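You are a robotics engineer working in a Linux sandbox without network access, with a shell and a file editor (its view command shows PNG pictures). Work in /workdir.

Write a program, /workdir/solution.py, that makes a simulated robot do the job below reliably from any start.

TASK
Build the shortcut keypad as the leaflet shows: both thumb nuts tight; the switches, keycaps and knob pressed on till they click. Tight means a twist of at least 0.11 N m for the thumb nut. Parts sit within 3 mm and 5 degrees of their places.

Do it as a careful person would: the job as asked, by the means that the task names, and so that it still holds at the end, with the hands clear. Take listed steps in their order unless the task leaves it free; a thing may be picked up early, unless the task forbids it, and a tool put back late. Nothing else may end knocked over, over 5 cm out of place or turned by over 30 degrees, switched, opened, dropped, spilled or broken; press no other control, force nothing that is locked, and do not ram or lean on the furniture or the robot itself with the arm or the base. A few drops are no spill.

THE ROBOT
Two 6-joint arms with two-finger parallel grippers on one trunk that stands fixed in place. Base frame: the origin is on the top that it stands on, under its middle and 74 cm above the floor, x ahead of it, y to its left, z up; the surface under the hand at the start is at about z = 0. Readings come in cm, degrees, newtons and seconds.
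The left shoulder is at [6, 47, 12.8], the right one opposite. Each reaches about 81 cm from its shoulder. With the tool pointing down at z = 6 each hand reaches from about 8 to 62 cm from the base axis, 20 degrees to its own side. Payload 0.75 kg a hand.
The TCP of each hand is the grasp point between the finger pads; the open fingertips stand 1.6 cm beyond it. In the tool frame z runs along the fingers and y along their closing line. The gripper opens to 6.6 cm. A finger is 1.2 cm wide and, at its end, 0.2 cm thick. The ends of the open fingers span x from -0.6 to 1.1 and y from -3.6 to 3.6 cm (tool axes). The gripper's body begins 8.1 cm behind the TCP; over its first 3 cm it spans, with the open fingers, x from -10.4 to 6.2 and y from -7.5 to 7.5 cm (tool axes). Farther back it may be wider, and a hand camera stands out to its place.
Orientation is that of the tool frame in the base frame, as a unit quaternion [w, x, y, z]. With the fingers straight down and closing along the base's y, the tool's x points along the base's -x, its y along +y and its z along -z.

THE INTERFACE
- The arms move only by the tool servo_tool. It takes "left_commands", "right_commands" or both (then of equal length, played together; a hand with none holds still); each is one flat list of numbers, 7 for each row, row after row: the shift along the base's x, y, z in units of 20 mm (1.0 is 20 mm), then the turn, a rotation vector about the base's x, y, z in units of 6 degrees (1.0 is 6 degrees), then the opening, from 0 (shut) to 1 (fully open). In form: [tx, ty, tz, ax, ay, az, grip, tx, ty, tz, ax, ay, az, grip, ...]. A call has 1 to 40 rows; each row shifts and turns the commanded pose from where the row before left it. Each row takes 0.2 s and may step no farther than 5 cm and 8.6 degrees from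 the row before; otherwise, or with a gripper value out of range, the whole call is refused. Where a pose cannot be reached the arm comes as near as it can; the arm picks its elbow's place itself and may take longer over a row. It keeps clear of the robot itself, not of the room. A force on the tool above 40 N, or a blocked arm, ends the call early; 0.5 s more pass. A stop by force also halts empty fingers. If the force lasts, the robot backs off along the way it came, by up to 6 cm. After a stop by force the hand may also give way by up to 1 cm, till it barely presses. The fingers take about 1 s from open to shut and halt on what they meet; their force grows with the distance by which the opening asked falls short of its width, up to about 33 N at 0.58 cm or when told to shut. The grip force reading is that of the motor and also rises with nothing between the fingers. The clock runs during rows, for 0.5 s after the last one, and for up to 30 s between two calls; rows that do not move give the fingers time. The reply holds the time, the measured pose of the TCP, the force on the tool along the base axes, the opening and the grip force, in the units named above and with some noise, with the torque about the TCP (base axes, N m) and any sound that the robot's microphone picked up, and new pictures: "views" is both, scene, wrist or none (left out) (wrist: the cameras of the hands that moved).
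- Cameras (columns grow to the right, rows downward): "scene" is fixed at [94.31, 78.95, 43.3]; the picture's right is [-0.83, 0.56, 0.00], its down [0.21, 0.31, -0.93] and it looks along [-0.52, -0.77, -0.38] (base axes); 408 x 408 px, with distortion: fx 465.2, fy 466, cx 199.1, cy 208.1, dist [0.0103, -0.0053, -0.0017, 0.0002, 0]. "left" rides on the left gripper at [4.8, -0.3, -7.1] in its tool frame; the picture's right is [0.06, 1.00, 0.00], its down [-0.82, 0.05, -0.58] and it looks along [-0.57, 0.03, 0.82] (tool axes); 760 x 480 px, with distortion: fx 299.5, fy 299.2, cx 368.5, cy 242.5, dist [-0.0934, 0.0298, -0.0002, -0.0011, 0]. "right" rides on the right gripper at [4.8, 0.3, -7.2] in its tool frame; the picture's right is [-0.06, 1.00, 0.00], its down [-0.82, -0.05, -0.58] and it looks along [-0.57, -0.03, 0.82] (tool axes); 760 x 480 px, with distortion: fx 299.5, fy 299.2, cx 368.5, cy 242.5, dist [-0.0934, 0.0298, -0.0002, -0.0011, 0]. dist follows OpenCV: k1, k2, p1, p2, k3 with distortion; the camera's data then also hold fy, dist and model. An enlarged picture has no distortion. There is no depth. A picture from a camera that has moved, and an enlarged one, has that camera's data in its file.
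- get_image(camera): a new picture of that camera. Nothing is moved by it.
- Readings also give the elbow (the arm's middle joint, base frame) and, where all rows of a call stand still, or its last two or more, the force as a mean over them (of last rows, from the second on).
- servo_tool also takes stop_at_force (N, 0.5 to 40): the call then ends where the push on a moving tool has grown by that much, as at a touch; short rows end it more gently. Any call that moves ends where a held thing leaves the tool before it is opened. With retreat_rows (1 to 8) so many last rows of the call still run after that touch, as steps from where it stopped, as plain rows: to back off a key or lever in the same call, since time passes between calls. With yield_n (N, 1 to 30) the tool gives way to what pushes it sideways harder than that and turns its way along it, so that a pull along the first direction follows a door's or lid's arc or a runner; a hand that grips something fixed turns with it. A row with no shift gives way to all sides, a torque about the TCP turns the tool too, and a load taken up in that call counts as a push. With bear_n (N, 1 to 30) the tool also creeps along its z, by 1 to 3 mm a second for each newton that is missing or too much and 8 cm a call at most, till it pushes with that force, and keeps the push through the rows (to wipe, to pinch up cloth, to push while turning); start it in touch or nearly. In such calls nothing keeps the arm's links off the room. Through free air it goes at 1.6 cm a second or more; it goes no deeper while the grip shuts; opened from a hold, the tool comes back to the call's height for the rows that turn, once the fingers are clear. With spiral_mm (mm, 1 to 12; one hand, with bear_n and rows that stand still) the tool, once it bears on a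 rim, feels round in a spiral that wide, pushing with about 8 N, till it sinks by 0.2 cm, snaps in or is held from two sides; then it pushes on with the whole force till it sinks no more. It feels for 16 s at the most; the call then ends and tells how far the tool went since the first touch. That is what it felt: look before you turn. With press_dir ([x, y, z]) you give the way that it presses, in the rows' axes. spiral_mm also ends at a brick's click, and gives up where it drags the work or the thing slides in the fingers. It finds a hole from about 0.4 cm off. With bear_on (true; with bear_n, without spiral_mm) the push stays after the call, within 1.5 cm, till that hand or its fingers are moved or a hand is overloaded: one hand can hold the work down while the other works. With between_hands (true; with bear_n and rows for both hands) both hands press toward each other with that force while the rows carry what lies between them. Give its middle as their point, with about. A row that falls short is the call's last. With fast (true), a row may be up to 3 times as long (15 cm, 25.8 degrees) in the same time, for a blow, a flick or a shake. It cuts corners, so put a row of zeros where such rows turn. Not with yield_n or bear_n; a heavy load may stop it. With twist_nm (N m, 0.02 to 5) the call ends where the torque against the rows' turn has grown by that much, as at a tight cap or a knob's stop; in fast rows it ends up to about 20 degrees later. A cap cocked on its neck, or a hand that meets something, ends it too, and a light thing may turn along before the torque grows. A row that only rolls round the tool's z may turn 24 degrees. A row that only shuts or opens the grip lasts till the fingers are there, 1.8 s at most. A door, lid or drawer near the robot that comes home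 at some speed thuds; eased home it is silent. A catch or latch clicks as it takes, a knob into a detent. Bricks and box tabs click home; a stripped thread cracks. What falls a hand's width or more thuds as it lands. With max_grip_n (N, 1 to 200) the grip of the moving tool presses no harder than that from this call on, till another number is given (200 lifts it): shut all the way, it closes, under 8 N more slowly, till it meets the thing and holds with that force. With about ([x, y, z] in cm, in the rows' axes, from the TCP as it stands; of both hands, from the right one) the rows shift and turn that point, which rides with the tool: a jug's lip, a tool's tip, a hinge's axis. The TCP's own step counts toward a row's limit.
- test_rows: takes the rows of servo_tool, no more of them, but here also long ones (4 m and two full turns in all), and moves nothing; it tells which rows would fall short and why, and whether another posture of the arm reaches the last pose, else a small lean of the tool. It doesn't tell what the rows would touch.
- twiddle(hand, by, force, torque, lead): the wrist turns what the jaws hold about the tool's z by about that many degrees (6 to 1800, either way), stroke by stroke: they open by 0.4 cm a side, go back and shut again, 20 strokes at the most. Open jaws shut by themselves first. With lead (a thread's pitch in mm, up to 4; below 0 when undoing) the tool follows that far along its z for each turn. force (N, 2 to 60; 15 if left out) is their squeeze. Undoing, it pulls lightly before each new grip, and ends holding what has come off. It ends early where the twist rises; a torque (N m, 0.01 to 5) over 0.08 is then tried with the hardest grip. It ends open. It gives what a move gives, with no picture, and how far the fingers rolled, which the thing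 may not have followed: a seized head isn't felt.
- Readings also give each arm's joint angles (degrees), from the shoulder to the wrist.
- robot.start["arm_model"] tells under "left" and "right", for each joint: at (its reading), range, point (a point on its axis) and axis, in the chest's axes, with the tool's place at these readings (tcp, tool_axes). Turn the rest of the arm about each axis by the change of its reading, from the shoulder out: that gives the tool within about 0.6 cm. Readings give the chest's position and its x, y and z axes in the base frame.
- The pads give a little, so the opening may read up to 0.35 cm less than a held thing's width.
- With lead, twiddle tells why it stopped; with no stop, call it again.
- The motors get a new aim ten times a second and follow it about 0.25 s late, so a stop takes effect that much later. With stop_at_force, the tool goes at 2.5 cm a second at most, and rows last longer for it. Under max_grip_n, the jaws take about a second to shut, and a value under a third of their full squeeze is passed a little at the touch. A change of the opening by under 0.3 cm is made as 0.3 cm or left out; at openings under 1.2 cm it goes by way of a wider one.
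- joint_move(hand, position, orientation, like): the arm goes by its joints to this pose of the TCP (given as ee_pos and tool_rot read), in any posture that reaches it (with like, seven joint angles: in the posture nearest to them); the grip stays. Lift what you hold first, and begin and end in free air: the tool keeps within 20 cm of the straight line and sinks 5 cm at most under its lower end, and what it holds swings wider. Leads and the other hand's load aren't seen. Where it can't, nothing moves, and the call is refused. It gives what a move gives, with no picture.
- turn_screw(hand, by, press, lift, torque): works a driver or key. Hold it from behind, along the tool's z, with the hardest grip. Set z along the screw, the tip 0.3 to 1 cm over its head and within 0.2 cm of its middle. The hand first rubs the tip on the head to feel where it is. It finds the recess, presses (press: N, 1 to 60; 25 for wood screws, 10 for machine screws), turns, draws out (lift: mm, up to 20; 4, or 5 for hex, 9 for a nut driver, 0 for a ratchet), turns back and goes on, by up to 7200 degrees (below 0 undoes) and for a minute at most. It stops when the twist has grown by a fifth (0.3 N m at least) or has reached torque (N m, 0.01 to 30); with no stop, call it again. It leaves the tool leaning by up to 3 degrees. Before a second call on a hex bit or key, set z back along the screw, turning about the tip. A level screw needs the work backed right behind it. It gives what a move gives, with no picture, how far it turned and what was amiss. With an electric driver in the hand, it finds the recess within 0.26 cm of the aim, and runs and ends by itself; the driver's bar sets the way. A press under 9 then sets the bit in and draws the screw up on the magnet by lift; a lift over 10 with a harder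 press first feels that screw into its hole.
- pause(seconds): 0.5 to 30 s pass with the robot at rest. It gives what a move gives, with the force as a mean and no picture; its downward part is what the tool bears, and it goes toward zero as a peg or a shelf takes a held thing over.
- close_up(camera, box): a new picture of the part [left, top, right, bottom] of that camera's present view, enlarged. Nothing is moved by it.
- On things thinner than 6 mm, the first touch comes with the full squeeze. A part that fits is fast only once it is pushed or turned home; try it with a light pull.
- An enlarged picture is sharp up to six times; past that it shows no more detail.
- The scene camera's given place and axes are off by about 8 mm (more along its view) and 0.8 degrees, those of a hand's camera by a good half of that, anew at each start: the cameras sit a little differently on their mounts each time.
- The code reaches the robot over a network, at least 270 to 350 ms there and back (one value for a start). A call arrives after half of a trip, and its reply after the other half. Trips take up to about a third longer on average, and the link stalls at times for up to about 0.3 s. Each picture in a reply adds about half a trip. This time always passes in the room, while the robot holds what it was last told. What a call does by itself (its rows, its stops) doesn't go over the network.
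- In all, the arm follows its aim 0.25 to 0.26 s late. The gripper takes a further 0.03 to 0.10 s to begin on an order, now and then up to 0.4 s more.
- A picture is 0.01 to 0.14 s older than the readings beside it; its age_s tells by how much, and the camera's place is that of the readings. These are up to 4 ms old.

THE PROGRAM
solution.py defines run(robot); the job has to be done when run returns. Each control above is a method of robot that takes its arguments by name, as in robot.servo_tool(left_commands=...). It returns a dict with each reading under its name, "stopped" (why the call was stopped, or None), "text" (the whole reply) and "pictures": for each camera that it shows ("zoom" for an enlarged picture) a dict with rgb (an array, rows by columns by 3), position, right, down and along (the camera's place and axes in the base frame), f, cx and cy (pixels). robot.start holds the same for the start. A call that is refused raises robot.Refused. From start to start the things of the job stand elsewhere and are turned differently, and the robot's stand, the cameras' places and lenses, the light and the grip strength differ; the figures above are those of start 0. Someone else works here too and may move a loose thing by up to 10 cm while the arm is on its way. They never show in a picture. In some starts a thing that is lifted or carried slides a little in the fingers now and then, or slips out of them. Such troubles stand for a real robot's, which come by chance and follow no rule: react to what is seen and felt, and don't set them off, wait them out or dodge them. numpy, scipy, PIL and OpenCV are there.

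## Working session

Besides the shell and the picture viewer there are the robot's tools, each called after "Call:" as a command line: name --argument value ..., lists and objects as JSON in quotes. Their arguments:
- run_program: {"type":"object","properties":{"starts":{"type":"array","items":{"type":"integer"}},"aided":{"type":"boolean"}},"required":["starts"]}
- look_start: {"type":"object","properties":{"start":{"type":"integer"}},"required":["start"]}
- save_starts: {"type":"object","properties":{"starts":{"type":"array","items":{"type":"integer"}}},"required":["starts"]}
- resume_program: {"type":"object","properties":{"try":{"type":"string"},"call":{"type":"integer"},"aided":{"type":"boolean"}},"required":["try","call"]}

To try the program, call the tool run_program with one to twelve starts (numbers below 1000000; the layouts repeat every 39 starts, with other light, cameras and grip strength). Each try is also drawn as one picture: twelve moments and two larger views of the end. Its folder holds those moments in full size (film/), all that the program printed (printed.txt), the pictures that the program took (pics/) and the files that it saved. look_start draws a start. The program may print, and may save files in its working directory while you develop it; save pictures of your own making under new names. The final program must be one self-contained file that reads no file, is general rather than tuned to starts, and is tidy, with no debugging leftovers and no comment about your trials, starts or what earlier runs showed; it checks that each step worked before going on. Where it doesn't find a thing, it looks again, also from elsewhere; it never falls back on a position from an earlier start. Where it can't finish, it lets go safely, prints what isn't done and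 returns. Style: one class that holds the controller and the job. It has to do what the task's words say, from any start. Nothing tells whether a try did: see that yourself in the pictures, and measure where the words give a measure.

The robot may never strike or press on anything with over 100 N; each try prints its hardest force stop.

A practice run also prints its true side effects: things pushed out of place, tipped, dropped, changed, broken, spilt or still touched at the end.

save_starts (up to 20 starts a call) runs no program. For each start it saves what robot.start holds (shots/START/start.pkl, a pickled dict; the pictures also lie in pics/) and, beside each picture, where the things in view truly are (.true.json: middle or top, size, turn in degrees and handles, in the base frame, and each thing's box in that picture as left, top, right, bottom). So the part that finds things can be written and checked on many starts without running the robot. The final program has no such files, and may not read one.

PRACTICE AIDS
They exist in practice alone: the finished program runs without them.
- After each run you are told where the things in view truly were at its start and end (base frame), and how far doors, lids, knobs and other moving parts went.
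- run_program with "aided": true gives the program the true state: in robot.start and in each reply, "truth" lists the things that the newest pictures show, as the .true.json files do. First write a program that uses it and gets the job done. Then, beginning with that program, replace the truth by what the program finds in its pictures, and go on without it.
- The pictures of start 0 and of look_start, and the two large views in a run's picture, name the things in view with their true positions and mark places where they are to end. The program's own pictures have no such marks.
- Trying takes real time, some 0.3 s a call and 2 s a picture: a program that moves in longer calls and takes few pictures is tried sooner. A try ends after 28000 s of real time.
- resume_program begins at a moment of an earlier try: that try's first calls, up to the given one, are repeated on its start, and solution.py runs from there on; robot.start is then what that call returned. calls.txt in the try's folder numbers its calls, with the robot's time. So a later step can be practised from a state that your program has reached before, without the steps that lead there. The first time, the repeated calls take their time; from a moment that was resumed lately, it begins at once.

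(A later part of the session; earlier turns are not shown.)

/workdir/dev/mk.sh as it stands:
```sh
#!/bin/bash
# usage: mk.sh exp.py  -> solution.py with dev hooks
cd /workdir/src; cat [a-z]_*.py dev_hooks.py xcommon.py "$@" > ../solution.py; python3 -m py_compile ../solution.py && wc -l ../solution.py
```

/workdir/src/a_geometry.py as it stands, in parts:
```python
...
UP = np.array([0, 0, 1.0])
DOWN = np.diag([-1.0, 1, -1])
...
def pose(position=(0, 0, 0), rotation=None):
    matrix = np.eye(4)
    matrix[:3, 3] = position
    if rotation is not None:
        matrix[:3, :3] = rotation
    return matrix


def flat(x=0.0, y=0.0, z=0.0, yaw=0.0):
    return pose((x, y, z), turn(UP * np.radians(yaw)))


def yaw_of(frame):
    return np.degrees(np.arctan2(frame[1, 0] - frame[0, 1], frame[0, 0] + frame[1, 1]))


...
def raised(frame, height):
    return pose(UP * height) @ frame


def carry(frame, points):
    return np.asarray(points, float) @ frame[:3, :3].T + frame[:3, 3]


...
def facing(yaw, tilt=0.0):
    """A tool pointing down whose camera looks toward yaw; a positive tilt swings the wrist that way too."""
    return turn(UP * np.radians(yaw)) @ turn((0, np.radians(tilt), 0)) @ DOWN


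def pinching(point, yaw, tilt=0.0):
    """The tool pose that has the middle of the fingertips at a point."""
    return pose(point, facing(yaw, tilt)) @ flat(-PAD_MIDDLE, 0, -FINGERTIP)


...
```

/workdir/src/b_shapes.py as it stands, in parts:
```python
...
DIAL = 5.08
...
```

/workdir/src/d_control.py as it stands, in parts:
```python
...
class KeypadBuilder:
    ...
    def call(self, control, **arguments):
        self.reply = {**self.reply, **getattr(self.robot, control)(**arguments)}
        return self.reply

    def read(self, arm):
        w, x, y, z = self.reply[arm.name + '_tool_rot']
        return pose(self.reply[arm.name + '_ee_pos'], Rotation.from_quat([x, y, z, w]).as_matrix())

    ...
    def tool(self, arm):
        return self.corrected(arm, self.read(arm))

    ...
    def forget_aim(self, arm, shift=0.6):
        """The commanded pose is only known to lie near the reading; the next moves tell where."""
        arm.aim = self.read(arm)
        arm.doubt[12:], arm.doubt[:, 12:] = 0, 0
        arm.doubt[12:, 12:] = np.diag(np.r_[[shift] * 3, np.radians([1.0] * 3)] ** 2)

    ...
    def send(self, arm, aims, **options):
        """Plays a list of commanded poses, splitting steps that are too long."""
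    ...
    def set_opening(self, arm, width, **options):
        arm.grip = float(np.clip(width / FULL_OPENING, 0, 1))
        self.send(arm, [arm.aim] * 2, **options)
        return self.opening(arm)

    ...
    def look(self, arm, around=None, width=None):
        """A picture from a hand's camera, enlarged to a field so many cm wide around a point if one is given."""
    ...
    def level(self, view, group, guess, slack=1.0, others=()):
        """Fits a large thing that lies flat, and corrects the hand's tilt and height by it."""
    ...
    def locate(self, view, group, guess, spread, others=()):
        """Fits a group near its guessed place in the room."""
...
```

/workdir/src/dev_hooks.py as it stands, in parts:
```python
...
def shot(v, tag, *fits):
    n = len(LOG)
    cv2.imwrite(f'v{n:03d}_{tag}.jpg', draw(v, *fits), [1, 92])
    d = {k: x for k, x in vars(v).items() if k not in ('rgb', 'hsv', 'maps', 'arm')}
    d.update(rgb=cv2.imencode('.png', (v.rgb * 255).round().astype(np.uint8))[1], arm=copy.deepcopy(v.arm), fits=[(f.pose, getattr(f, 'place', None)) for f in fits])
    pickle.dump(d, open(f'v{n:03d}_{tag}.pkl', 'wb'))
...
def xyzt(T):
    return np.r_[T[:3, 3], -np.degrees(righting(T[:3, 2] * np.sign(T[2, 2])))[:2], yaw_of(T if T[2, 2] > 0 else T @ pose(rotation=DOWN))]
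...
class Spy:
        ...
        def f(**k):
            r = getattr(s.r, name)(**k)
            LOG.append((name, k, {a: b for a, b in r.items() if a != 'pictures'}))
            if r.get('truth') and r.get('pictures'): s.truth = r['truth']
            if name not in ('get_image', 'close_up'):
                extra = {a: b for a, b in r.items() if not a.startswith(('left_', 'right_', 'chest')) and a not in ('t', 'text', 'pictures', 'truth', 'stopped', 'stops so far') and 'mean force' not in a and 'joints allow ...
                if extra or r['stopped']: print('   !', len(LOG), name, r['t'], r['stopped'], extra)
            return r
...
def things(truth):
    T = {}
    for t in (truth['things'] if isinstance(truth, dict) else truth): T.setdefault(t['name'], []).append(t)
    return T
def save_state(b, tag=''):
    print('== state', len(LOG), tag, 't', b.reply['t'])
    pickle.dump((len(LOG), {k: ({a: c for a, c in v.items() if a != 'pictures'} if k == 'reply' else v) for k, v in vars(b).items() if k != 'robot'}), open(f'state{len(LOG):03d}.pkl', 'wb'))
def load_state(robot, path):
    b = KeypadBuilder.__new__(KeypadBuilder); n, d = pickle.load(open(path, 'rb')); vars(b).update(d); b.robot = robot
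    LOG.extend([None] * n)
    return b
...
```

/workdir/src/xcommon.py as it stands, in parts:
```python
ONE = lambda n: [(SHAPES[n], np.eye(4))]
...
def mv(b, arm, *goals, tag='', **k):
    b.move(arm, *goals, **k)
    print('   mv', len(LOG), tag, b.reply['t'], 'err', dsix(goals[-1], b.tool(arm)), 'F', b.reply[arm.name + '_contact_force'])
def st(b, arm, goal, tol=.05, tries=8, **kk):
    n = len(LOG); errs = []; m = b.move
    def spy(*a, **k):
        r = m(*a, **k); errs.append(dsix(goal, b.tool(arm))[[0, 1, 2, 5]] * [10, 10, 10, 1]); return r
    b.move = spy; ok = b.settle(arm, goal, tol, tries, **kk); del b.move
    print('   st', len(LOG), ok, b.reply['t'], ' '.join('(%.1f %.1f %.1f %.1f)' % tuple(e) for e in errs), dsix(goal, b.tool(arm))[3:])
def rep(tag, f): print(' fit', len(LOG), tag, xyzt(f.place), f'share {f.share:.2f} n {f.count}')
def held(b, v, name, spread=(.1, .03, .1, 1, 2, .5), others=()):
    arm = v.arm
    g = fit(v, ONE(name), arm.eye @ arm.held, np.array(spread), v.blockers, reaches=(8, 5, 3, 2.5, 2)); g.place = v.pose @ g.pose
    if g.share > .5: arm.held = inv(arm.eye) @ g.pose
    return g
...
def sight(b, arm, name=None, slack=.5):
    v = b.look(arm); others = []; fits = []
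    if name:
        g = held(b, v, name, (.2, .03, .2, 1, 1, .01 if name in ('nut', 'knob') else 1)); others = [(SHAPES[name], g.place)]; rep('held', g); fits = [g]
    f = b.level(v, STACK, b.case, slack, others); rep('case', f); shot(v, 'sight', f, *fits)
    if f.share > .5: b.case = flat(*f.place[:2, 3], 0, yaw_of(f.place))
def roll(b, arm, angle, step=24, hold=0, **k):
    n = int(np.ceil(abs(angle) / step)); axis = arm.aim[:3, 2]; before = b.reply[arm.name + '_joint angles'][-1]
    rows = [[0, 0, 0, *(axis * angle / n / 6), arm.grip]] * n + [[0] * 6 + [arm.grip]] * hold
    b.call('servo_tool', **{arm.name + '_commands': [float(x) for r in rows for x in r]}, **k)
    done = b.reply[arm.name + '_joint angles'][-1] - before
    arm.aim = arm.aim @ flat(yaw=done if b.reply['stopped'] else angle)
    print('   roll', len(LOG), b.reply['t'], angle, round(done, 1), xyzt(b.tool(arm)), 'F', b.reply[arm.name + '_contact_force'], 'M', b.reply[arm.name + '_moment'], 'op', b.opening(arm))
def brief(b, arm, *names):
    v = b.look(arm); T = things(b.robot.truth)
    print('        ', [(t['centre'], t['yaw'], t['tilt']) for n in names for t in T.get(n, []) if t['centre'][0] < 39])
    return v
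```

```bash
cd /workdir; cat runs/019_start1/printed.txt | cut -c1-250 | tail -60 | head -42
```

```text
   roll 228 405.4 300 -298.9 [ 31.55  11.04   3.97  -0.44  -0.05 151.14] F [-1.2, 0.5, 0.2] M [-0.01, -0.16, 0.04] op 2.22
         [([31.4, 10.6, 3.2], 174.0, 0), ([32.8, 19.1, 1.6], 84.0, 0)]
   roll 231 411.4 -300 299.5 [31.71 11.15  3.93 -0.24 -0.36 89.83] F [0.6, 0.2, 1.8] M [0.01, 0.0, -0.02] op 3.41
2.38
   roll 234 417.4 300 -299.4 [ 31.6   11.01   3.98  -0.69  -0.1  151.24] F [1.2, -2.4, 1.7] M [0.34, 0.16, 0.01] op 2.22
         [([31.2, 10.7, 3.1], -96.0, 0), ([33.3, 19.0, 1.6], 80.0, 0)]
   roll 237 423.0 -300 299.2 [31.71 11.16  3.93 -0.32 -0.12 89.67] F [-1.3, 1.7, -0.2] M [-0.19, -0.22, -0.03] op 3.41
2.31
== state 239 1760 t 425.6
   roll 240 427.7 24 -23.4 [31.63 11.01  3.92 -0.56 -0.24 66.89] F [-1.6, 1.2, 2.8] M [-0.04, -0.04, 0.01] op 2.24
         [([31.6, 10.5, 3.1], -95.0, 0), ([33.4, 18.9, 1.6], 81.0, 0)]
== state 241 seated t 427.7
   t: 429.8 | left_ee_pos: [31.63, 11.0, 4.05] | left_tool_rot: [-0.03, -0.548, 0.836, 0.003] | left_contact_force: [1.2, -1.2, 16.3] | left_mean force: [0.1, -0.77, 15.03] | left_moment: [0.36, 0.27, -0.05] | left_opening: 2.24 | left_finger_force: 
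   roll 243 431.4 4 -3.7 [31.64 10.99  3.92 -0.64 -0.31 62.72] F [-0.1, 1.9, 13.2] M [0.28, 0.42, 0.05] op 2.24
         [([31.6, 10.4, 3.1], -99.0, 0), ([33.4, 18.9, 1.6], 81.0, 0)]
   t: 431.4 | left_ee_pos: [31.64, 10.99, 4.05] | left_tool_rot: [-0.03, -0.52, 0.853, 0.002] | left_contact_force: [-0.1, 1.9, 13.2] | left_mean force: [-1.69, 1.97, 12.61] | left_moment: [0.28, 0.42, 0.05] | left_opening: 2.24 | left_finger_force: 
   roll 245 433.7 4 -4.1 [31.64 10.99  3.91 -0.69 -0.21 58.7 ] F [-1.1, -0.1, 13.2] M [0.33, 0.43, 0.02] op 2.24
         [([31.7, 10.4, 3.1], -103.0, 0), ([33.4, 18.9, 1.6], 81.0, 0)]
   t: 433.7 | left_ee_pos: [31.64, 10.99, 4.04] | left_tool_rot: [-0.031, -0.49, 0.871, 0.001] | left_contact_force: [-1.1, -0.1, 13.2] | left_mean force: [-1.43, 0.5, 13.19] | left_moment: [0.33, 0.43, 0.02] | left_opening: 2.24 | left_finger_force:
   roll 247 436.0 4 -3.7 [31.65 10.98  3.91 -0.73 -0.37 55.06] F [-2.0, 0.6, 10.3] M [0.22, 0.32, 0.09] op 2.24
         [([31.7, 10.4, 3.1], -106.0, 0), ([33.4, 18.9, 1.6], 81.0, 0)]
   t: 436.0 | left_ee_pos: [31.65, 10.98, 4.04] | left_tool_rot: [-0.03, -0.462, 0.886, -0.001] | left_contact_force: [-2.0, 0.6, 10.3] | left_mean force: [-2.05, 0.97, 11.19] | left_moment: [0.22, 0.32, 0.09] | left_opening: 2.24 | left_finger_force
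   roll 249 438.2 4 -4.0 [31.65 10.97  3.91 -0.73 -0.36 50.96] F [-0.7, -0.7, 11.2] M [0.34, 0.36, 0.07] op 2.22
         [([31.7, 10.4, 3.1], -110.0, 0), ([33.4, 18.9, 1.6], 81.0, 0)]
   t: 438.2 | left_ee_pos: [31.65, 10.97, 4.04] | left_tool_rot: [-0.03, -0.43, 0.902, -0.002] | left_contact_force: [-0.7, -0.7, 11.2] | left_mean force: [-2.12, 1.67, 10.58] | left_moment: [0.34, 0.36, 0.07] | left_opening: 2.22 | left_finger_force
   roll 251 440.5 4 -4.2 [31.66 10.97  3.91 -0.72 -0.35 46.8 ] F [-1.1, 0.3, 11.3] M [0.3, 0.32, 0.09] op 2.22
         [([31.7, 10.4, 3.1], -114.0, 0), ([33.4, 18.9, 1.6], 81.0, 0)]
   t: 440.5 | left_ee_pos: [31.66, 10.97, 4.04] | left_tool_rot: [-0.03, -0.397, 0.917, -0.003] | left_contact_force: [-1.1, 0.3, 11.3] | left_mean force: [-1.87, 0.94, 10.84] | left_moment: [0.3, 0.32, 0.09] | left_opening: 2.22 | left_finger_force:
   roll 253 442.7 4 -3.6 [31.66 10.96  3.91 -0.74 -0.34 43.2 ] F [0.9, -2.1, 14.8] M [0.42, 0.39, 0.12] op 2.22
         [([31.7, 10.4, 3.1], -117.0, 0), ([33.5, 18.9, 1.6], 81.0, 0)]
   t: 442.7 | left_ee_pos: [31.66, 10.96, 4.04] | left_tool_rot: [-0.03, -0.368, 0.929, -0.004] | left_contact_force: [0.9, -2.1, 14.8] | left_mean force: [0.9, -2.27, 13.29] | left_moment: [0.42, 0.39, 0.12] | left_opening: 2.22 | left_finger_force:
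   mv 256  447.4 err [-0.08  0.41 -0.49  0.59  0.47 -0.45] F [0.4, -2.4, -0.4]
   mv 257  450.8 err [ 0.07 -0.2   0.05  0.16 -0.2   0.09] F [3.8, -6.1, 0.3]
== state 258 end t 450.8
```

```bash
cd /workdir; cd src; cat > x11.py <<'E'
def experiment(robot):
    b = load_state(robot, '/workdir/runs/018_start1/state227.pkl'); arm = b.left
    N = ('thumb nut', 'keypad case')
    def regrip():
        sight(b, arm, slack=.4)
        goal = pose(carry(b.case, (-8.6, .5, 2.85 + 1.6)), facing(90)) @ flat(-.08)
        st(b, arm, goal, .12, 4, height=.1); print(b.set_opening(arm, 0))
    def back(a):
        b.set_opening(arm, 3.6); roll(b, arm, -a); regrip()
    def moment(n=5):
        m = [b.call('pause', seconds=.5)['left_moment'][2] for _ in range(n)]; print('      Mz', np.mean(m).round(3), m, b.reply['left_mean force'], 'yaw', yaw_of(b.read(arm) @ pose(rotation=DOWN)) - yaw_of(arm.aim @ pose(rotation=DOWN)))
    b.set_opening(arm, 3.6); b.forget_aim(arm, .2); mv(b, arm, raised(b.tool(arm), .6)); regrip()
    for k in range(2):
        roll(b, arm, 300); brief(b, arm, *N); back(300)
    save_state(b, '1760'); total = 0
    for j in range(40):
        roll(b, arm, 24, 8, 3); brief(b, arm, *N); total += 24
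        yaw = things(b.robot.truth)['keypad case'][0]['yaw']
        if j == 0: yaw0 = yaw; moment()
        if yaw < yaw0 - 2.5 or abs(b.reply['left_moment'][2]) > .2: break
        if total > 280: back(total); total = 0; save_state(b, 'again')
    save_state(b, 'seated'); moment()
    b.send(arm, [raised(arm.aim, -.6)] * 3); moment()
    for j in range(6):
        roll(b, arm, 4, 4, 3); brief(b, arm, *N); moment()
        if abs(b.reply['left_moment'][2]) > .3: break
    b.set_opening(arm, 4); b.forget_aim(arm)
    mv(b, arm, raised(b.tool(arm), 4))
    mv(b, arm, pinching(carry(b.case, (-8.6, .5, 0)) + (0, -9, 4), 90, 0))
    v = b.look(arm, carry(b.case, (-8.6, .5, 2.8)), 8); shot(v, 'side')
    save_state(b, 'end')
E
cd ..; dev/mk.sh x11.py
```

```text
735 ../solution.py
```

Call:
resume_program --try "018_start1" --call 227 --aided true

```text
start 1: the program ran to its end; ended at 587 s after 124 calls; force stops 0; side effects: none; picture: runs/020_start1/film.png
truly, at the start (base frame, cm): keypad case middle [43.8, -1.9, 1.6], turned 89.0 degrees; brass weight middle [52.7, -28.0, 0.9], turned 90.0 degrees; keypad board middle [46.7, -27.9, 2.0], turned 90.0 degrees; switch plate middle [39.5, -27.9, 1.5], turned 90.0 degrees; thumb nut middle [53.6, 17.3, 1.1], turned 93.0 degrees; thumb nut middle [53.2, 23.8, 1.1], turned 93.0 degrees; key switch middle [47.7, 16.4, 1.2], turned 93.0 degrees; key switch middle [47.4, 21.4, 1.2], turned 93.0 degrees; key switch middle [47.1, 26.4, 1.2], turned 93.0 degrees; key switch middle [46.8, 31.4, 1.2], turned 93.0 degrees; red keycap middle [41.3, 26.1, 1.0], turned 93.0 degrees; yellow keycap middle [41.9, 16.1, 1.0], turned 93.0 degrees; green keycap middle [41.0, 31.0, 1.0], turned 93.0 degrees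; blue keycap middle [41.6, 21.1, 1.0], turned 93.0 degrees; volume knob middle [52.8, 30.8, 1.3], turned 93.0 degrees; leaflet middle [16.0, 0.8, 13.3], turned 90.0 degrees
truly, at the end (base frame, cm): keypad case middle [33.2, 19.3, 1.6], turned 85.0 degrees; keypad board middle [33.2, 19.3, 2.3], turned 85.0 degrees; switch plate middle [33.2, 19.3, 2.0], turned 85.0 degrees; thumb nut middle [53.7, 17.3, 1.1], turned 93.0 degrees; thumb nut middle [32.0, 10.8, 3.0], turned 150.0 degrees; key switch middle [47.7, 16.4, 1.2], turned 93.0 degrees; key switch middle [47.4, 21.4, 1.2], turned 93.0 degrees; key switch middle [47.2, 26.4, 1.2], turned 93.0 degrees; key switch middle [46.9, 31.4, 1.2], turned 93.0 degrees; red keycap middle [41.4, 26.1, 1.0], turned 93.0 degrees; yellow keycap middle [41.9, 16.1, 1.0], turned 93.0 degrees; green keycap middle [41.1, 31.0, 1.0], turned 93.0 degrees; blue keycap middle [41.7, 21.1, 1.0], turned 93.0 degrees; volume knob middle [52.9, 30.7, 1.3], turned 93.0 degrees; leaflet middle [16.0, 0.8, 13.3], turned 90.0 degrees; keypad board tray middle [45.9, -27.9, 0.7], turned 90.0 degrees

         [([31.8, 10.8, 3.0], -152.0, 0), ([32.3, 19.4, 1.6], 90.0, 0)]
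   roll 291 502.1 24 -23.7 [ 31.99  11.31   4.62  -0.46  -0.23 -29.55] F [-3.3, 3.0, 0.7] M [-0.38, -0.11, 0.13] op 2.35
         [([31.9, 10.8, 3.0], -176.0, 0), ([32.4, 19.4, 1.7], 90.0, 0)]
   roll 293 504.8 24 -23.3 [ 31.96  11.3    4.62  -0.51  -0.09 -52.88] F [-0.2, -1.7, -0.4] M [0.12, 0.19, 0.24] op 2.35
         [([31.9, 10.9, 3.0], 161.0, 0), ([33.1, 19.4, 1.7], 85.0, 0)]
== state 294 seated t 504.8
      Mz 0.148 [0.21, 0.15, 0.14, 0.13, 0.11] [0.05, -1.31, 0.03] yaw 0.46455224895951375
      Mz 0.104 [0.14, 0.14, 0.1, 0.08, 0.06] [0.82, -0.86, 6.55] yaw 0.46455224895952796
   roll 306 522.3 4 -3.4 [ 32.03  11.22   4.48  -0.78  -0.49 -56.79] F [-3.7, 3.6, 3.5] M [0.0, -0.18, 0.29] op 2.35
         [([32.0, 10.8, 3.0], 157.0, 0), ([33.2, 19.3, 1.6], 85.0, 0)]
      Mz 0.142 [0.17, 0.14, 0.14, 0.12, 0.14] [-2.1, 2.48, 3.52] yaw 0.41218151083984367
   roll 313 531.4 4 -3.2 [ 32.04  11.2    4.48  -0.94  -0.43 -60.69] F [1.2, -2.2, 7.5] M [0.32, 0.09, 0.27] op 2.35
         [([32.0, 10.8, 3.0], 154.0, 0), ([33.2, 19.3, 1.6], 85.0, 0)]
      Mz 0.118 [0.16, 0.11, 0.14, 0.1, 0.08] [0.58, -0.49, 6.2] yaw 0.6155393594603424
   roll 320 540.6 4 -2.9 [ 32.03  11.19   4.47  -0.92  -0.47 -64.44] F [-1.0, 0.7, 3.7] M [-0.14, 0.07, 0.38] op 2.38
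         [([32.0, 10.8, 3.0], 153.0, 0), ([33.2, 19.3, 1.6], 85.0, 0)]
      Mz 0.18 [0.22, 0.18, 0.2, 0.16, 0.14] [-0.67, 0.08, 3.34] yaw 0.7033214698001444
   roll 327 549.7 4 -3.5 [ 32.02  11.19   4.47  -0.88  -0.5  -68.73] F [1.4, -3.0, 6.1] M [0.26, 0.05, 0.23] op 2.4
         [([32.0, 10.8, 3.0], 151.0, 0), ([33.2, 19.3, 1.6], 85.0, 0)]
      Mz 0.114 [0.16, 0.1, 0.08, 0.13, 0.1] [0.61, -1.94, 4.85] yaw 0.6646352486822735
   roll 334 558.9 4 -3.2 [ 32.01  11.19   4.46  -1.02  -0.57 -72.52] F [-3.6, 4.6, 1.9] M [-0.31, -0.03, 0.3] op 2.4
         [([32.0, 10.8, 3.0], 151.0, 0), ([33.2, 19.3, 1.6], 85.0, 0)]
      Mz 0.202 [0.25, 0.2, 0.2, 0.2, 0.16] [-2.78, 2.95, 2.97] yaw 0.9468266901917701
   roll 341 568.0 4 -4.0 [ 31.98  11.17   4.46  -0.83  -0.57 -77.1 ] F [-4.5, 4.4, 1.6] M [-0.29, -0.09, 0.28] op 2.4
         [([32.0, 10.8, 3.0], 150.0, 0), ([33.2, 19.3, 1.6], 85.0, 0)]
      Mz 0.186 [0.24, 0.18, 0.17, 0.17, 0.17] [-4.21, 3.3, 2.93] yaw 0.5442515134346735
   mv 349  579.4 err [ 0.13 -0.02  0.16 -0.36 -0.44  0.31] F [3.1, -4.2, 0.4]
   mv 350  586.1 err [ 0.1   0.07 -0.09  0.55  0.27 -0.05] F [-3.8, 5.6, -1.5]
== state 351 end t 586.1
```

```bash
cd /workdir; cat runs/020_start1/printed.txt | cut -c1-150 | head -90
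```

```text
   mv 229  406.0 err [ 0.1  -0.21  0.44 -0.91 -0.41  0.37] F [3.6, -6.9, -0.3]
 fit 230 case [32.06 19.8   0.    0.   -0.   90.31] share 0.83 n 247
   st 232 True 410.8 (-0.8 0.6 2.7 -0.0) (1.0 0.4 0.6 -0.2) [-0.34 -0.32 -0.17]
2.27
   roll 234 415.8 300 -299.1 [ 31.77  11.32   4.58  -0.21  -0.66 150.56] F [-1.4, 2.9, -0.1] M [0.02, 0.0, 0.04] op 2.22
         [([32.0, 10.7, 3.3], 171.0, 1), ([32.4, 19.3, 1.7], 91.0, 1)]
   roll 237 421.4 -300 298.7 [31.7  11.2   4.6  -0.41 -0.39 89.02] F [1.6, -3.3, 0.5] M [0.21, 0.12, -0.03] op 3.63
 fit 238 case [32.3  19.84  0.    0.   -0.   90.5 ] share 0.80 n 247
   st 240 True 426.3 (0.5 -1.0 -1.0 -0.0) (0.4 -0.5 -0.3 -0.2) [-0.42 -0.14 -0.24]
2.38
   roll 242 431.5 300 -298.5 [ 32.    11.34   4.39  -0.18  -0.27 151.04] F [3.1, -3.3, -0.7] M [0.03, 0.13, 0.06] op 2.35
         [([32.0, 10.8, 3.1], -129.0, 0), ([32.4, 19.4, 1.6], 91.0, 0)]
   roll 245 437.2 -300 299.2 [31.98 11.32  4.46 -0.41  0.02 89.76] F [0.3, 1.6, -1.0] M [-0.02, 0.03, -0.01] op 3.56
 fit 246 case [32.26 19.94  0.   -0.   -0.   91.07] share 0.83 n 256
   st 246 True 437.2  [-0.37  0.05 -0.24]
2.38
== state 247 1760 t 439.4
   roll 248 441.5 24 -23.5 [32.   11.31  4.48 -0.32 -0.07 66.49] F [3.3, -4.1, 0.2] M [0.39, 0.16, -0.02] op 2.38
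         [([32.0, 10.8, 3.1], -153.0, 0), ([32.4, 19.4, 1.6], 91.0, 0)]
      Mz -0.008 [-0.03, -0.01, 0.0, 0.0, 0.0] [2.87, -3.19, -0.11] yaw 0.48708268576450564
   roll 255 451.1 24 -23.9 [31.97 11.31  4.48 -0.44 -0.1  42.45] F [3.0, -4.4, 1.0] M [0.27, 0.15, 0.01] op 2.38
         [([32.0, 10.8, 3.1], -177.0, 0), ([32.4, 19.4, 1.6], 91.0, 0)]
   roll 257 453.7 24 -24.3 [31.94 11.3   4.48 -0.44 -0.02 18.19] F [0.3, -2.6, 0.3] M [0.26, 0.06, 0.01] op 2.38
         [([32.0, 10.8, 3.1], 159.0, 1), ([32.4, 19.4, 1.6], 91.0, 1)]
   roll 259 456.4 24 -23.9 [31.88 11.3   4.51 -0.46  0.08 -5.74] F [-4.6, 6.2, -0.5] M [-0.39, -0.14, 0.07] op 2.38
         [([31.9, 10.8, 3.1], 135.0, 1), ([32.3, 19.4, 1.6], 91.0, 1)]
   roll 261 459.0 24 -23.8 [ 31.89  11.28   4.53  -0.43  -0.04 -29.55] F [0.2, -1.5, -0.3] M [-0.13, 0.0, 0.07] op 2.38
         [([31.9, 10.8, 3.1], 111.0, 0), ([32.3, 19.4, 1.6], 90.0, 0)]
   roll 263 461.7 24 -24.3 [ 31.85  11.34   4.55  -0.24   0.14 -54.  ] F [-6.1, 6.6, -0.7] M [-0.35, -0.1, 0.1] op 2.38
         [([31.9, 10.8, 3.1], 87.0, 0), ([32.3, 19.4, 1.7], 90.0, 0)]
   roll 265 464.3 24 -24.0 [ 31.92  11.35   4.56  -0.24   0.12 -77.82] F [-1.6, -0.4, 0.1] M [-0.07, 0.1, 0.1] op 2.38
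         [([32.0, 10.8, 3.1], 63.0, 0), ([32.4, 19.4, 1.7], 91.0, 0)]
   roll 267 467.0 24 -23.7 [  31.93   11.35    4.55   -0.22   -0.   -101.6 ] F [-0.5, 2.4, -0.6] M [0.03, 0.17, 0.05] op 2.38
         [([32.0, 10.8, 3.1], 39.0, 0), ([32.4, 19.4, 1.7], 91.0, 0)]
   roll 269 469.6 24 -24.0 [  31.94   11.33    4.56   -0.04   -0.13 -125.73] F [-2.8, 4.9, 0.2] M [-0.32, -0.09, 0.1] op 2.38
         [([32.0, 10.8, 3.1], 15.0, 0), ([32.4, 19.4, 1.7], 91.0, 0)]
   roll 271 472.3 24 -24.0 [  31.97   11.32    4.56   -0.05   -0.21 -149.72] F [-0.1, 1.2, -0.3] M [-0.03, 0.04, 0.07] op 2.38
         [([32.0, 10.8, 3.1], -9.0, 0), ([32.4, 19.4, 1.7], 91.0, 0)]
   roll 273 474.9 24 -24.0 [  32.02   11.27    4.55   -0.2    -0.26 -173.8 ] F [3.5, -4.7, 0.9] M [0.45, 0.22, 0.03] op 2.38
         [([32.1, 10.7, 3.1], -33.0, 0), ([32.4, 19.3, 1.7], 91.0, 0)]
   roll 275 477.6 24 -23.7 [ 31.98  11.25   4.52  -0.31  -0.36 162.51] F [-0.3, 0.3, -0.4] M [-0.09, 0.09, 0.08] op 2.38
         [([32.0, 10.7, 3.1], -56.0, 0), ([32.4, 19.3, 1.7], 91.0, 0)]
   roll 278 483.1 -288 286.8 [32.03 11.24  4.55 -0.52 -0.27 89.26] F [2.3, -3.2, 0.5] M [0.17, 0.2, -0.01] op 3.56
 fit 279 case [32.34 19.88 -0.   -0.   -0.   90.72] share 0.83 n 256
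   st 281 True 487.9 (1.0 -1.4 0.7 -0.3) (0.5 0.0 0.8 -0.2) [-0.43 -0.32 -0.17]
2.35
== state 282 again t 489.4
   roll 283 491.5 24 -23.7 [31.99 11.33  4.55 -0.53 -0.32 66.23] F [0.7, -0.6, -0.3] M [0.2, 0.18, 0.01] op 2.35
         [([32.0, 10.7, 3.0], -80.0, 0), ([32.4, 19.3, 1.6], 91.0, 0)]
   roll 285 494.1 24 -23.8 [31.94 11.35  4.56 -0.49 -0.21 42.45] F [1.0, 1.2, 0.3] M [0.01, 0.11, 0.06] op 2.35
         [([31.9, 10.7, 3.0], -104.0, 0), ([32.3, 19.3, 1.6], 90.0, 0)]
   roll 287 496.8 24 -24.2 [31.91 11.31  4.6  -0.41 -0.1  18.19] F [-4.1, 5.1, 0.6] M [-0.35, -0.1, 0.12] op 2.35
         [([31.8, 10.7, 3.0], -128.0, 0), ([32.3, 19.3, 1.6], 90.0, 0)]
   roll 289 499.4 24 -24.0 [31.95 11.29  4.62 -0.57 -0.11 -5.74] F [0.7, -2.0, -0.3] M [0.08, 0.16, 0.04] op 2.35
         [([31.8, 10.8, 3.0], -152.0, 0), ([32.3, 19.4, 1.6], 90.0, 0)]
   roll 291 502.1 24 -23.7 [ 31.99  11.31   4.62  -0.46  -0.23 -29.55] F [-3.3, 3.0, 0.7] M [-0.38, -0.11, 0.13] op 2.35
         [([31.9, 10.8, 3.0], -176.0, 0), ([32.4, 19.4, 1.7], 90.0, 0)]
   roll 293 504.8 24 -23.3 [ 31.96  11.3    4.62  -0.51  -0.09 -52.88] F [-0.2, -1.7, -0.4] M [0.12, 0.19, 0.24] op 2.35
         [([31.9, 10.9, 3.0], 161.0, 0), ([33.1, 19.4, 1.7], 85.0, 0)]
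== state 294 seated t 504.8
      Mz 0.148 [0.21, 0.15, 0.14, 0.13, 0.11] [0.05, -1.31, 0.03] yaw 0.46455224895951375
      Mz 0.104 [0.14, 0.14, 0.1, 0.08, 0.06] [0.82, -0.86, 6.55] yaw 0.46455224895952796
   roll 306 522.3 4 -3.4 [ 32.03  11.22   4.48  -0.78  -0.49 -56.79] F [-3.7, 3.6, 3.5] M [0.0, -0.18, 0.29] op 2.35
         [([32.0, 10.8, 3.0], 157.0, 0), ([33.2, 19.3, 1.6], 85.0, 0)]
      Mz 0.142 [0.17, 0.14, 0.14, 0.12, 0.14] [-2.1, 2.48, 3.52] yaw 0.41218151083984367
   roll 313 531.4 4 -3.2 [ 32.04  11.2    4.48  -0.94  -0.43 -60.69] F [1.2, -2.2, 7.5] M [0.32, 0.09, 0.27] op 2.35
         [([32.0, 10.8, 3.0], 154.0, 0), ([33.2, 19.3, 1.6], 85.0, 0)]
      Mz 0.118 [0.16, 0.11, 0.14, 0.1, 0.08] [0.58, -0.49, 6.2] yaw 0.6155393594603424
   roll 320 540.6 4 -2.9 [ 32.03  11.19   4.47  -0.92  -0.47 -64.44] F [-1.0, 0.7, 3.7] M [-0.14, 0.07, 0.38] op 2.38
         [([32.0, 10.8, 3.0], 153.0, 0), ([33.2, 19.3, 1.6], 85.0, 0)]
      Mz 0.18 [0.22, 0.18, 0.2, 0.16, 0.14] [-0.67, 0.08, 3.34] yaw 0.7033214698001444
   roll 327 549.7 4 -3.5 [ 32.02  11.19   4.47  -0.88  -0.5  -68.73] F [1.4, -3.0, 6.1] M [0.26, 0.05, 0.23] op 2.4
         [([32.0, 10.8, 3.0], 151.0, 0), ([33.2, 19.3, 1.6], 85.0, 0)]
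      Mz 0.114 [0.16, 0.1, 0.08, 0.13, 0.1] [0.61, -1.94, 4.85] yaw 0.6646352486822735
   roll 334 558.9 4 -3.2 [ 32.01  11.19   4.46  -1.02  -0.57 -72.52] F [-3.6, 4.6, 1.9] M [-0.31, -0.03, 0.3] op 2.4
         [([32.0, 10.8, 3.0], 151.0, 0), ([33.2, 19.3, 1.6], 85.0, 0)]
      Mz 0.202 [0.25, 0.2, 0.2, 0.2, 0.16] [-2.78, 2.95, 2.97] yaw 0.9468266901917701
   roll 341 568.0 4 -4.0 [ 31.98  11.17   4.46  -0.83  -0.57 -77.1 ] F [-4.5, 4.4, 1.6] M [-0.29, -0.09, 0.28] op 2.4
         [([32.0, 10.8, 3.0], 150.0, 0), ([33.2, 19.3, 1.6], 85.0, 0)]
      Mz 0.186 [0.24, 0.18, 0.17, 0.17, 0.17] [-4.21, 3.3, 2.93] yaw 0.5442515134346735
   mv 349  579.4 err [ 0.13 -0.02  0.16 -0.36 -0.44  0.31] F [3.1, -4.2, 0.4]
   mv 350  586.1 err [ 0.1   0.07 -0.09  0.55  0.27 -0.05] F [-3.8, 5.6, -1.5]
== state 351 end t 586.1
```

```bash
cd /workdir; cd src; cat >> xcommon.py <<'E'
def pick(b, name, place, grip_z, width, h0=5):
    arm = b.left; arm.grip = (width + 1.3) / 6.6; round_ = name in ('nut', 'knob'); yaw = yaw_of(place)
    for h in (h0, 2):
        mv(b, arm, pinching(place[:3, 3] + UP * (grip_z + h), yaw))
        v = b.look(arm); f = b.locate(v, ONE(name), place, np.array([.5, .5, .2, .5, .5, .01 if round_ else 4])); rep(name, f); shot(v, name, f)
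        v = b.look(arm, place[:3, 3], 8); f = b.locate(v, ONE(name), f.place, np.array([.1, .1, .2, .5, .5, .01 if round_ else 2])); rep(name, f); shot(v, name + '_zoom', f)
        place = flat(*f.place[:2, 3], place[2, 3], yaw_of(f.place)); yaw = yaw_of(place)
    goal = pinching(place[:3, 3] + UP * grip_z, yaw)
    st(b, arm, goal, .12, height=.08)
    v = b.look(arm, place[:3, 3], 7); f = b.locate(v, ONE(name), place, np.array([.1, .1, .2, .5, .5, .01 if round_ else 2])); rep(name, f); shot(v, name + '_at', f)
    print('open', b.set_opening(arm, 0)); arm.held = inv(b.tool(arm)) @ place
    mv(b, arm, raised(goal, 5))
    v = b.look(arm, (b.tool(arm) @ arm.held)[:3, 3], 7); g = held(b, v, name, (.2, .2, .2, 2, 2, .01 if round_ else 2)); rep('held', g); shot(v, name + '_held', g); print(xyzt(arm.held))
def fit_in(b, name, true_name, x, hover, seat, width):
    arm = b.left
    def over(z, dx=0): return b.case @ flat(x + dx, 0, z) @ inv(arm.held)
    mv(b, arm, over(6.5, -1)); sight(b, arm, name, 1)
    mv(b, arm, over(hover + .8)); sight(b, arm, name, .3)
    st(b, arm, over(hover), .05, 10, height=.1); v = brief(b, arm, true_name, 'keypad case'); shot(v, name + '_over')
    save_state(b, name + ' over')
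    for z in (seat + .3, seat, seat - .3):
        mv(b, arm, over(z), pace=1, touching=True); print('     z', (b.tool(arm) @ arm.held)[2, 3]); brief(b, arm, true_name)
    v = b.look(arm, carry(b.case, (x, 0, 3)), 7); shot(v, name + '_down')
    b.set_opening(arm, width + .7); b.forget_aim(arm, .3)
    mv(b, arm, raised(b.tool(arm), 2.5)); v = b.look(arm, carry(b.case, (x, 0, 3)), 7); shot(v, name + '_free'); brief(b, arm, true_name)
    save_state(b, name + ' free')
def press(b, name, true_name, x, top):
    arm = b.left
    b.set_opening(arm, 0)
    def over(z): return pinching(carry(b.case, (x, 0, z)), yaw_of(b.case))
    st(b, arm, over(top + .5), .08)
    for z in np.arange(top, top - 2, -.3):
        mv(b, arm, over(z), pace=1, touching=True); print('     z', b.tool(arm)[2, 3] - 1.6); brief(b, arm, true_name)
        if b.reply['left_contact_force'][2] > 27 or b.reply['stopped']: break
    v = b.look(arm, carry(b.case, (x, 0, 3)), 7); shot(v, name + '_pressed')
    mv(b, arm, over(top + 3)); brief(b, arm, true_name)
    save_state(b, name + ' pressed')
E
cat > x12.py <<'E'
def experiment(robot):
    b = load_state(robot, '/workdir/runs/020_start1/state351.pkl'); arm = b.left
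    b.case = flat(33.2, 19.8, 0, 85)
    def tray():
        arm.grip = .6; mv(b, arm, pinching((45, 20, 8), 92, 0))
        v = b.look(arm); f = b.level(v, ONE('tray'), flat(47.9, 24.2, 0, 93), 1); rep('tray', f); shot(v, 'tray', f); return f.place
    pick(b, 'switch', tray() @ flat(-2.5, .74, .45), .5, 1.56)
    fit_in(b, 'switch', 'key switch', -3.0, 2.55, 1.8, 1.56)
    press(b, 'switch', 'key switch', -3.0, 3.5)
    pick(b, 'yellow', tray() @ flat(-7.5, 6.54, .45), .25, 1.77)
    fit_in(b, 'yellow', 'yellow keycap', -3.0, 3.6, 2.9, 1.77)
    press(b, 'yellow', 'yellow keycap', -3.0, 4.3)
    pick(b, 'knob', tray() @ flat(6.5, -5.25, .45), .5, 2.38)
    fit_in(b, 'knob', 'volume knob', DIAL, 3.7, 2.6, 2.38)
    press(b, 'knob', 'volume knob', DIAL, 4.8)
E
cd ..; dev/mk.sh x12.py
```

```text
756 ../solution.py
```

Call:
resume_program --try "020_start1" --call 351 --aided true

```text
start 1: the program ran to its end; ended at 822 s after 159 calls; force stops 0; side effects: none; picture: runs/021_start1/film.png
truly, at the start (base frame, cm): keypad case middle [43.8, -1.9, 1.6], turned 89.0 degrees; brass weight middle [52.7, -28.0, 0.9], turned 90.0 degrees; keypad board middle [46.7, -27.9, 2.0], turned 90.0 degrees; switch plate middle [39.5, -27.9, 1.5], turned 90.0 degrees; thumb nut middle [53.6, 17.3, 1.1], turned 93.0 degrees; thumb nut middle [53.2, 23.8, 1.1], turned 93.0 degrees; key switch middle [47.7, 16.4, 1.2], turned 93.0 degrees; key switch middle [47.4, 21.4, 1.2], turned 93.0 degrees; key switch middle [47.1, 26.4, 1.2], turned 93.0 degrees; key switch middle [46.8, 31.4, 1.2], turned 93.0 degrees; red keycap middle [41.3, 26.1, 1.0], turned 93.0 degrees; yellow keycap middle [41.9, 16.1, 1.0], turned 93.0 degrees; green keycap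 middle [41.0, 31.0, 1.0], turned 93.0 degrees; blue keycap middle [41.6, 21.1, 1.0], turned 93.0 degrees; volume knob middle [52.8, 30.8, 1.3], turned 93.0 degrees; leaflet middle [16.0, 0.8, 13.3], turned 90.0 degrees
truly, at the end (base frame, cm): keypad case middle [33.4, 19.1, 1.6], turned 85.0 degrees; keypad board middle [33.3, 19.2, 2.3], turned 86.0 degrees; switch plate middle [33.3, 19.1, 2.0], turned 85.0 degrees; thumb nut middle [53.7, 17.2, 1.1], turned 93.0 degrees; thumb nut middle [32.2, 10.6, 3.0], turned 150.0 degrees; key switch middle [47.8, 16.4, 1.2], turned 93.0 degrees; key switch middle [33.1, 16.1, 2.5], turned 85.0 degrees; key switch middle [47.2, 26.4, 1.2], turned 93.0 degrees; key switch middle [46.9, 31.4, 1.2], turned 93.0 degrees; red keycap middle [41.4, 26.1, 1.0], turned 93.0 degrees; yellow keycap middle [33.1, 16.1, 3.5], turned 85.0 degrees; green keycap middle [41.1, 31.0, 1.0], turned 93.0 degrees; blue keycap middle [41.7, 21.1, 1.0], turned 93.0 degrees; volume knob middle [33.4, 22.3, 3.4], turned 171.0 degrees; keypad board tray middle [45.9, -27.9, 0.7], turned 90.0 degrees; keypad switch tray middle [48.2, 23.9, 0.6], turned 93.0 degrees
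.05]
   mv 471  766.9 err [ 0.09 -0.09  0.55 -0.47 -0.43  0.12] F [4.1, -2.1, 1.2]
 fit 472 held [33.6  23.58  7.01 -0.43 -0.34 85.88] share 0.71 n 20
 fit 472 case [33.25 19.46  0.   -0.   -0.   85.72] share 1.00 n 139
   mv 473  769.9 err [-0.12 -0.05 -0.15 -0.04  0.07  0.17] F [3.2, -3.7, 0.3]
 fit 474 held [33.51 24.49  4.32 -0.02  0.05 85.89] share 0.78 n 21
 fit 474 case [33.31 19.44  0.    0.   -0.   86.01] share 0.93 n 127
   st 477 True 776.8 (-0.3 0.8 -0.2 -0.1) (-0.8 -0.1 -0.1 -0.2) (-0.3 -0.0 0.1 0.1) [ 0.06 -0.05  0.13]
         [([33.8, 24.2, 4.4], 85.0, 0), ([33.3, 19.1, 1.6], 85.0, 0)]
== state 478 knob over t 776.8
   mv 479  779.7 err [ 0.14 -0.11  0.55 -0.44 -0.51 -0.05] F [-0.4, -0.6, 17.0]
     z 3.4512041686641663
         [([33.9, 24.1, 4.2], 85.0, 2)]
   mv 481  782.4 err [ 0.15 -0.2   0.75 -0.69 -0.91 -0.47] F [-3.1, 2.4, 20.5]
     z 3.353096575233808
         [([33.9, 24.0, 4.2], 85.0, 6)]
   mv 483  785.3 err [ 0.18 -0.31  0.94 -1.04 -0.91  0.25] F [-4.2, 1.2, 20.0]
     z 3.2458693476170652
         [([33.9, 23.9, 4.2], 87.0, 13)]
   mv 487  790.2 err [ 0.2   0.11  0.24 -0.33 -0.63 -0.02] F [3.0, -1.9, -0.2]
         [([33.4, 22.4, 3.4], 171.0, 90)]
== state 489 knob free t 790.2
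   st 493 True 799.3 (-1.3 1.3 -0.1 0.3) (-0.5 1.2 -0.4 -0.1) (-0.0 0.8 0.1 -0.1) [-0.2   0.03 -0.06]
   mv 494  801.4 err [ 0.05  0.02  0.01 -0.12  0.1   0.03] F [0.2, 0.0, 3.3]
     z 4.807902263399434
         [([33.4, 22.4, 3.4], 171.0, 90)]
   mv 496  804.1 err [ 0.07  0.01  0.15 -0.04  0.02  0.03] F [1.6, -1.5, 3.1]
     z 4.647902263399434
         [([33.4, 22.4, 3.4], 171.0, 90)]
   mv 498  806.7 err [ 0.13 -0.03  0.06 -0.12  0.1   0.03] F [2.0, -1.2, 4.1]
     z 4.257902263399435
         [([33.4, 22.4, 3.4], 171.0, 90)]
   mv 500  809.4 err [ 0.11  0.02  0.06 -0.04  0.02  0.03] F [1.1, -1.0, 4.2]
     z 3.957902263399435
         [([33.4, 22.4, 3.4], 171.0, 90)]
   mv 502  812.0 err [ 0.07  0.01  0.16 -0.04  0.02  0.03] F [1.1, -1.2, 4.2]
     z 3.757902263399435
         [([33.4, 22.4, 3.4], 171.0, 90)]
   mv 504  814.6 err [ 0.13 -0.01  0.17 -0.04  0.02  0.11] F [2.7, -0.7, 7.2]
     z 3.4679022633994347
         [([33.4, 22.4, 3.4], 171.0, 90)]
   mv 506  817.3 err [ 0.14 -0.02  0.45 -0.13 -0.06  0.1 ] F [1.0, 1.5, 17.2]
     z 3.447902263399435
         [([33.4, 22.4, 3.4], 171.0, 90)]
   mv 509  821.0 err [ 0.04 -0.03  0.09 -0.21 -0.14  0.02] F [-1.1, 0.0, -1.8]
         [([33.4, 22.3, 3.4], 171.0, 90)]
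== state 510 knob pressed t 821.0
```

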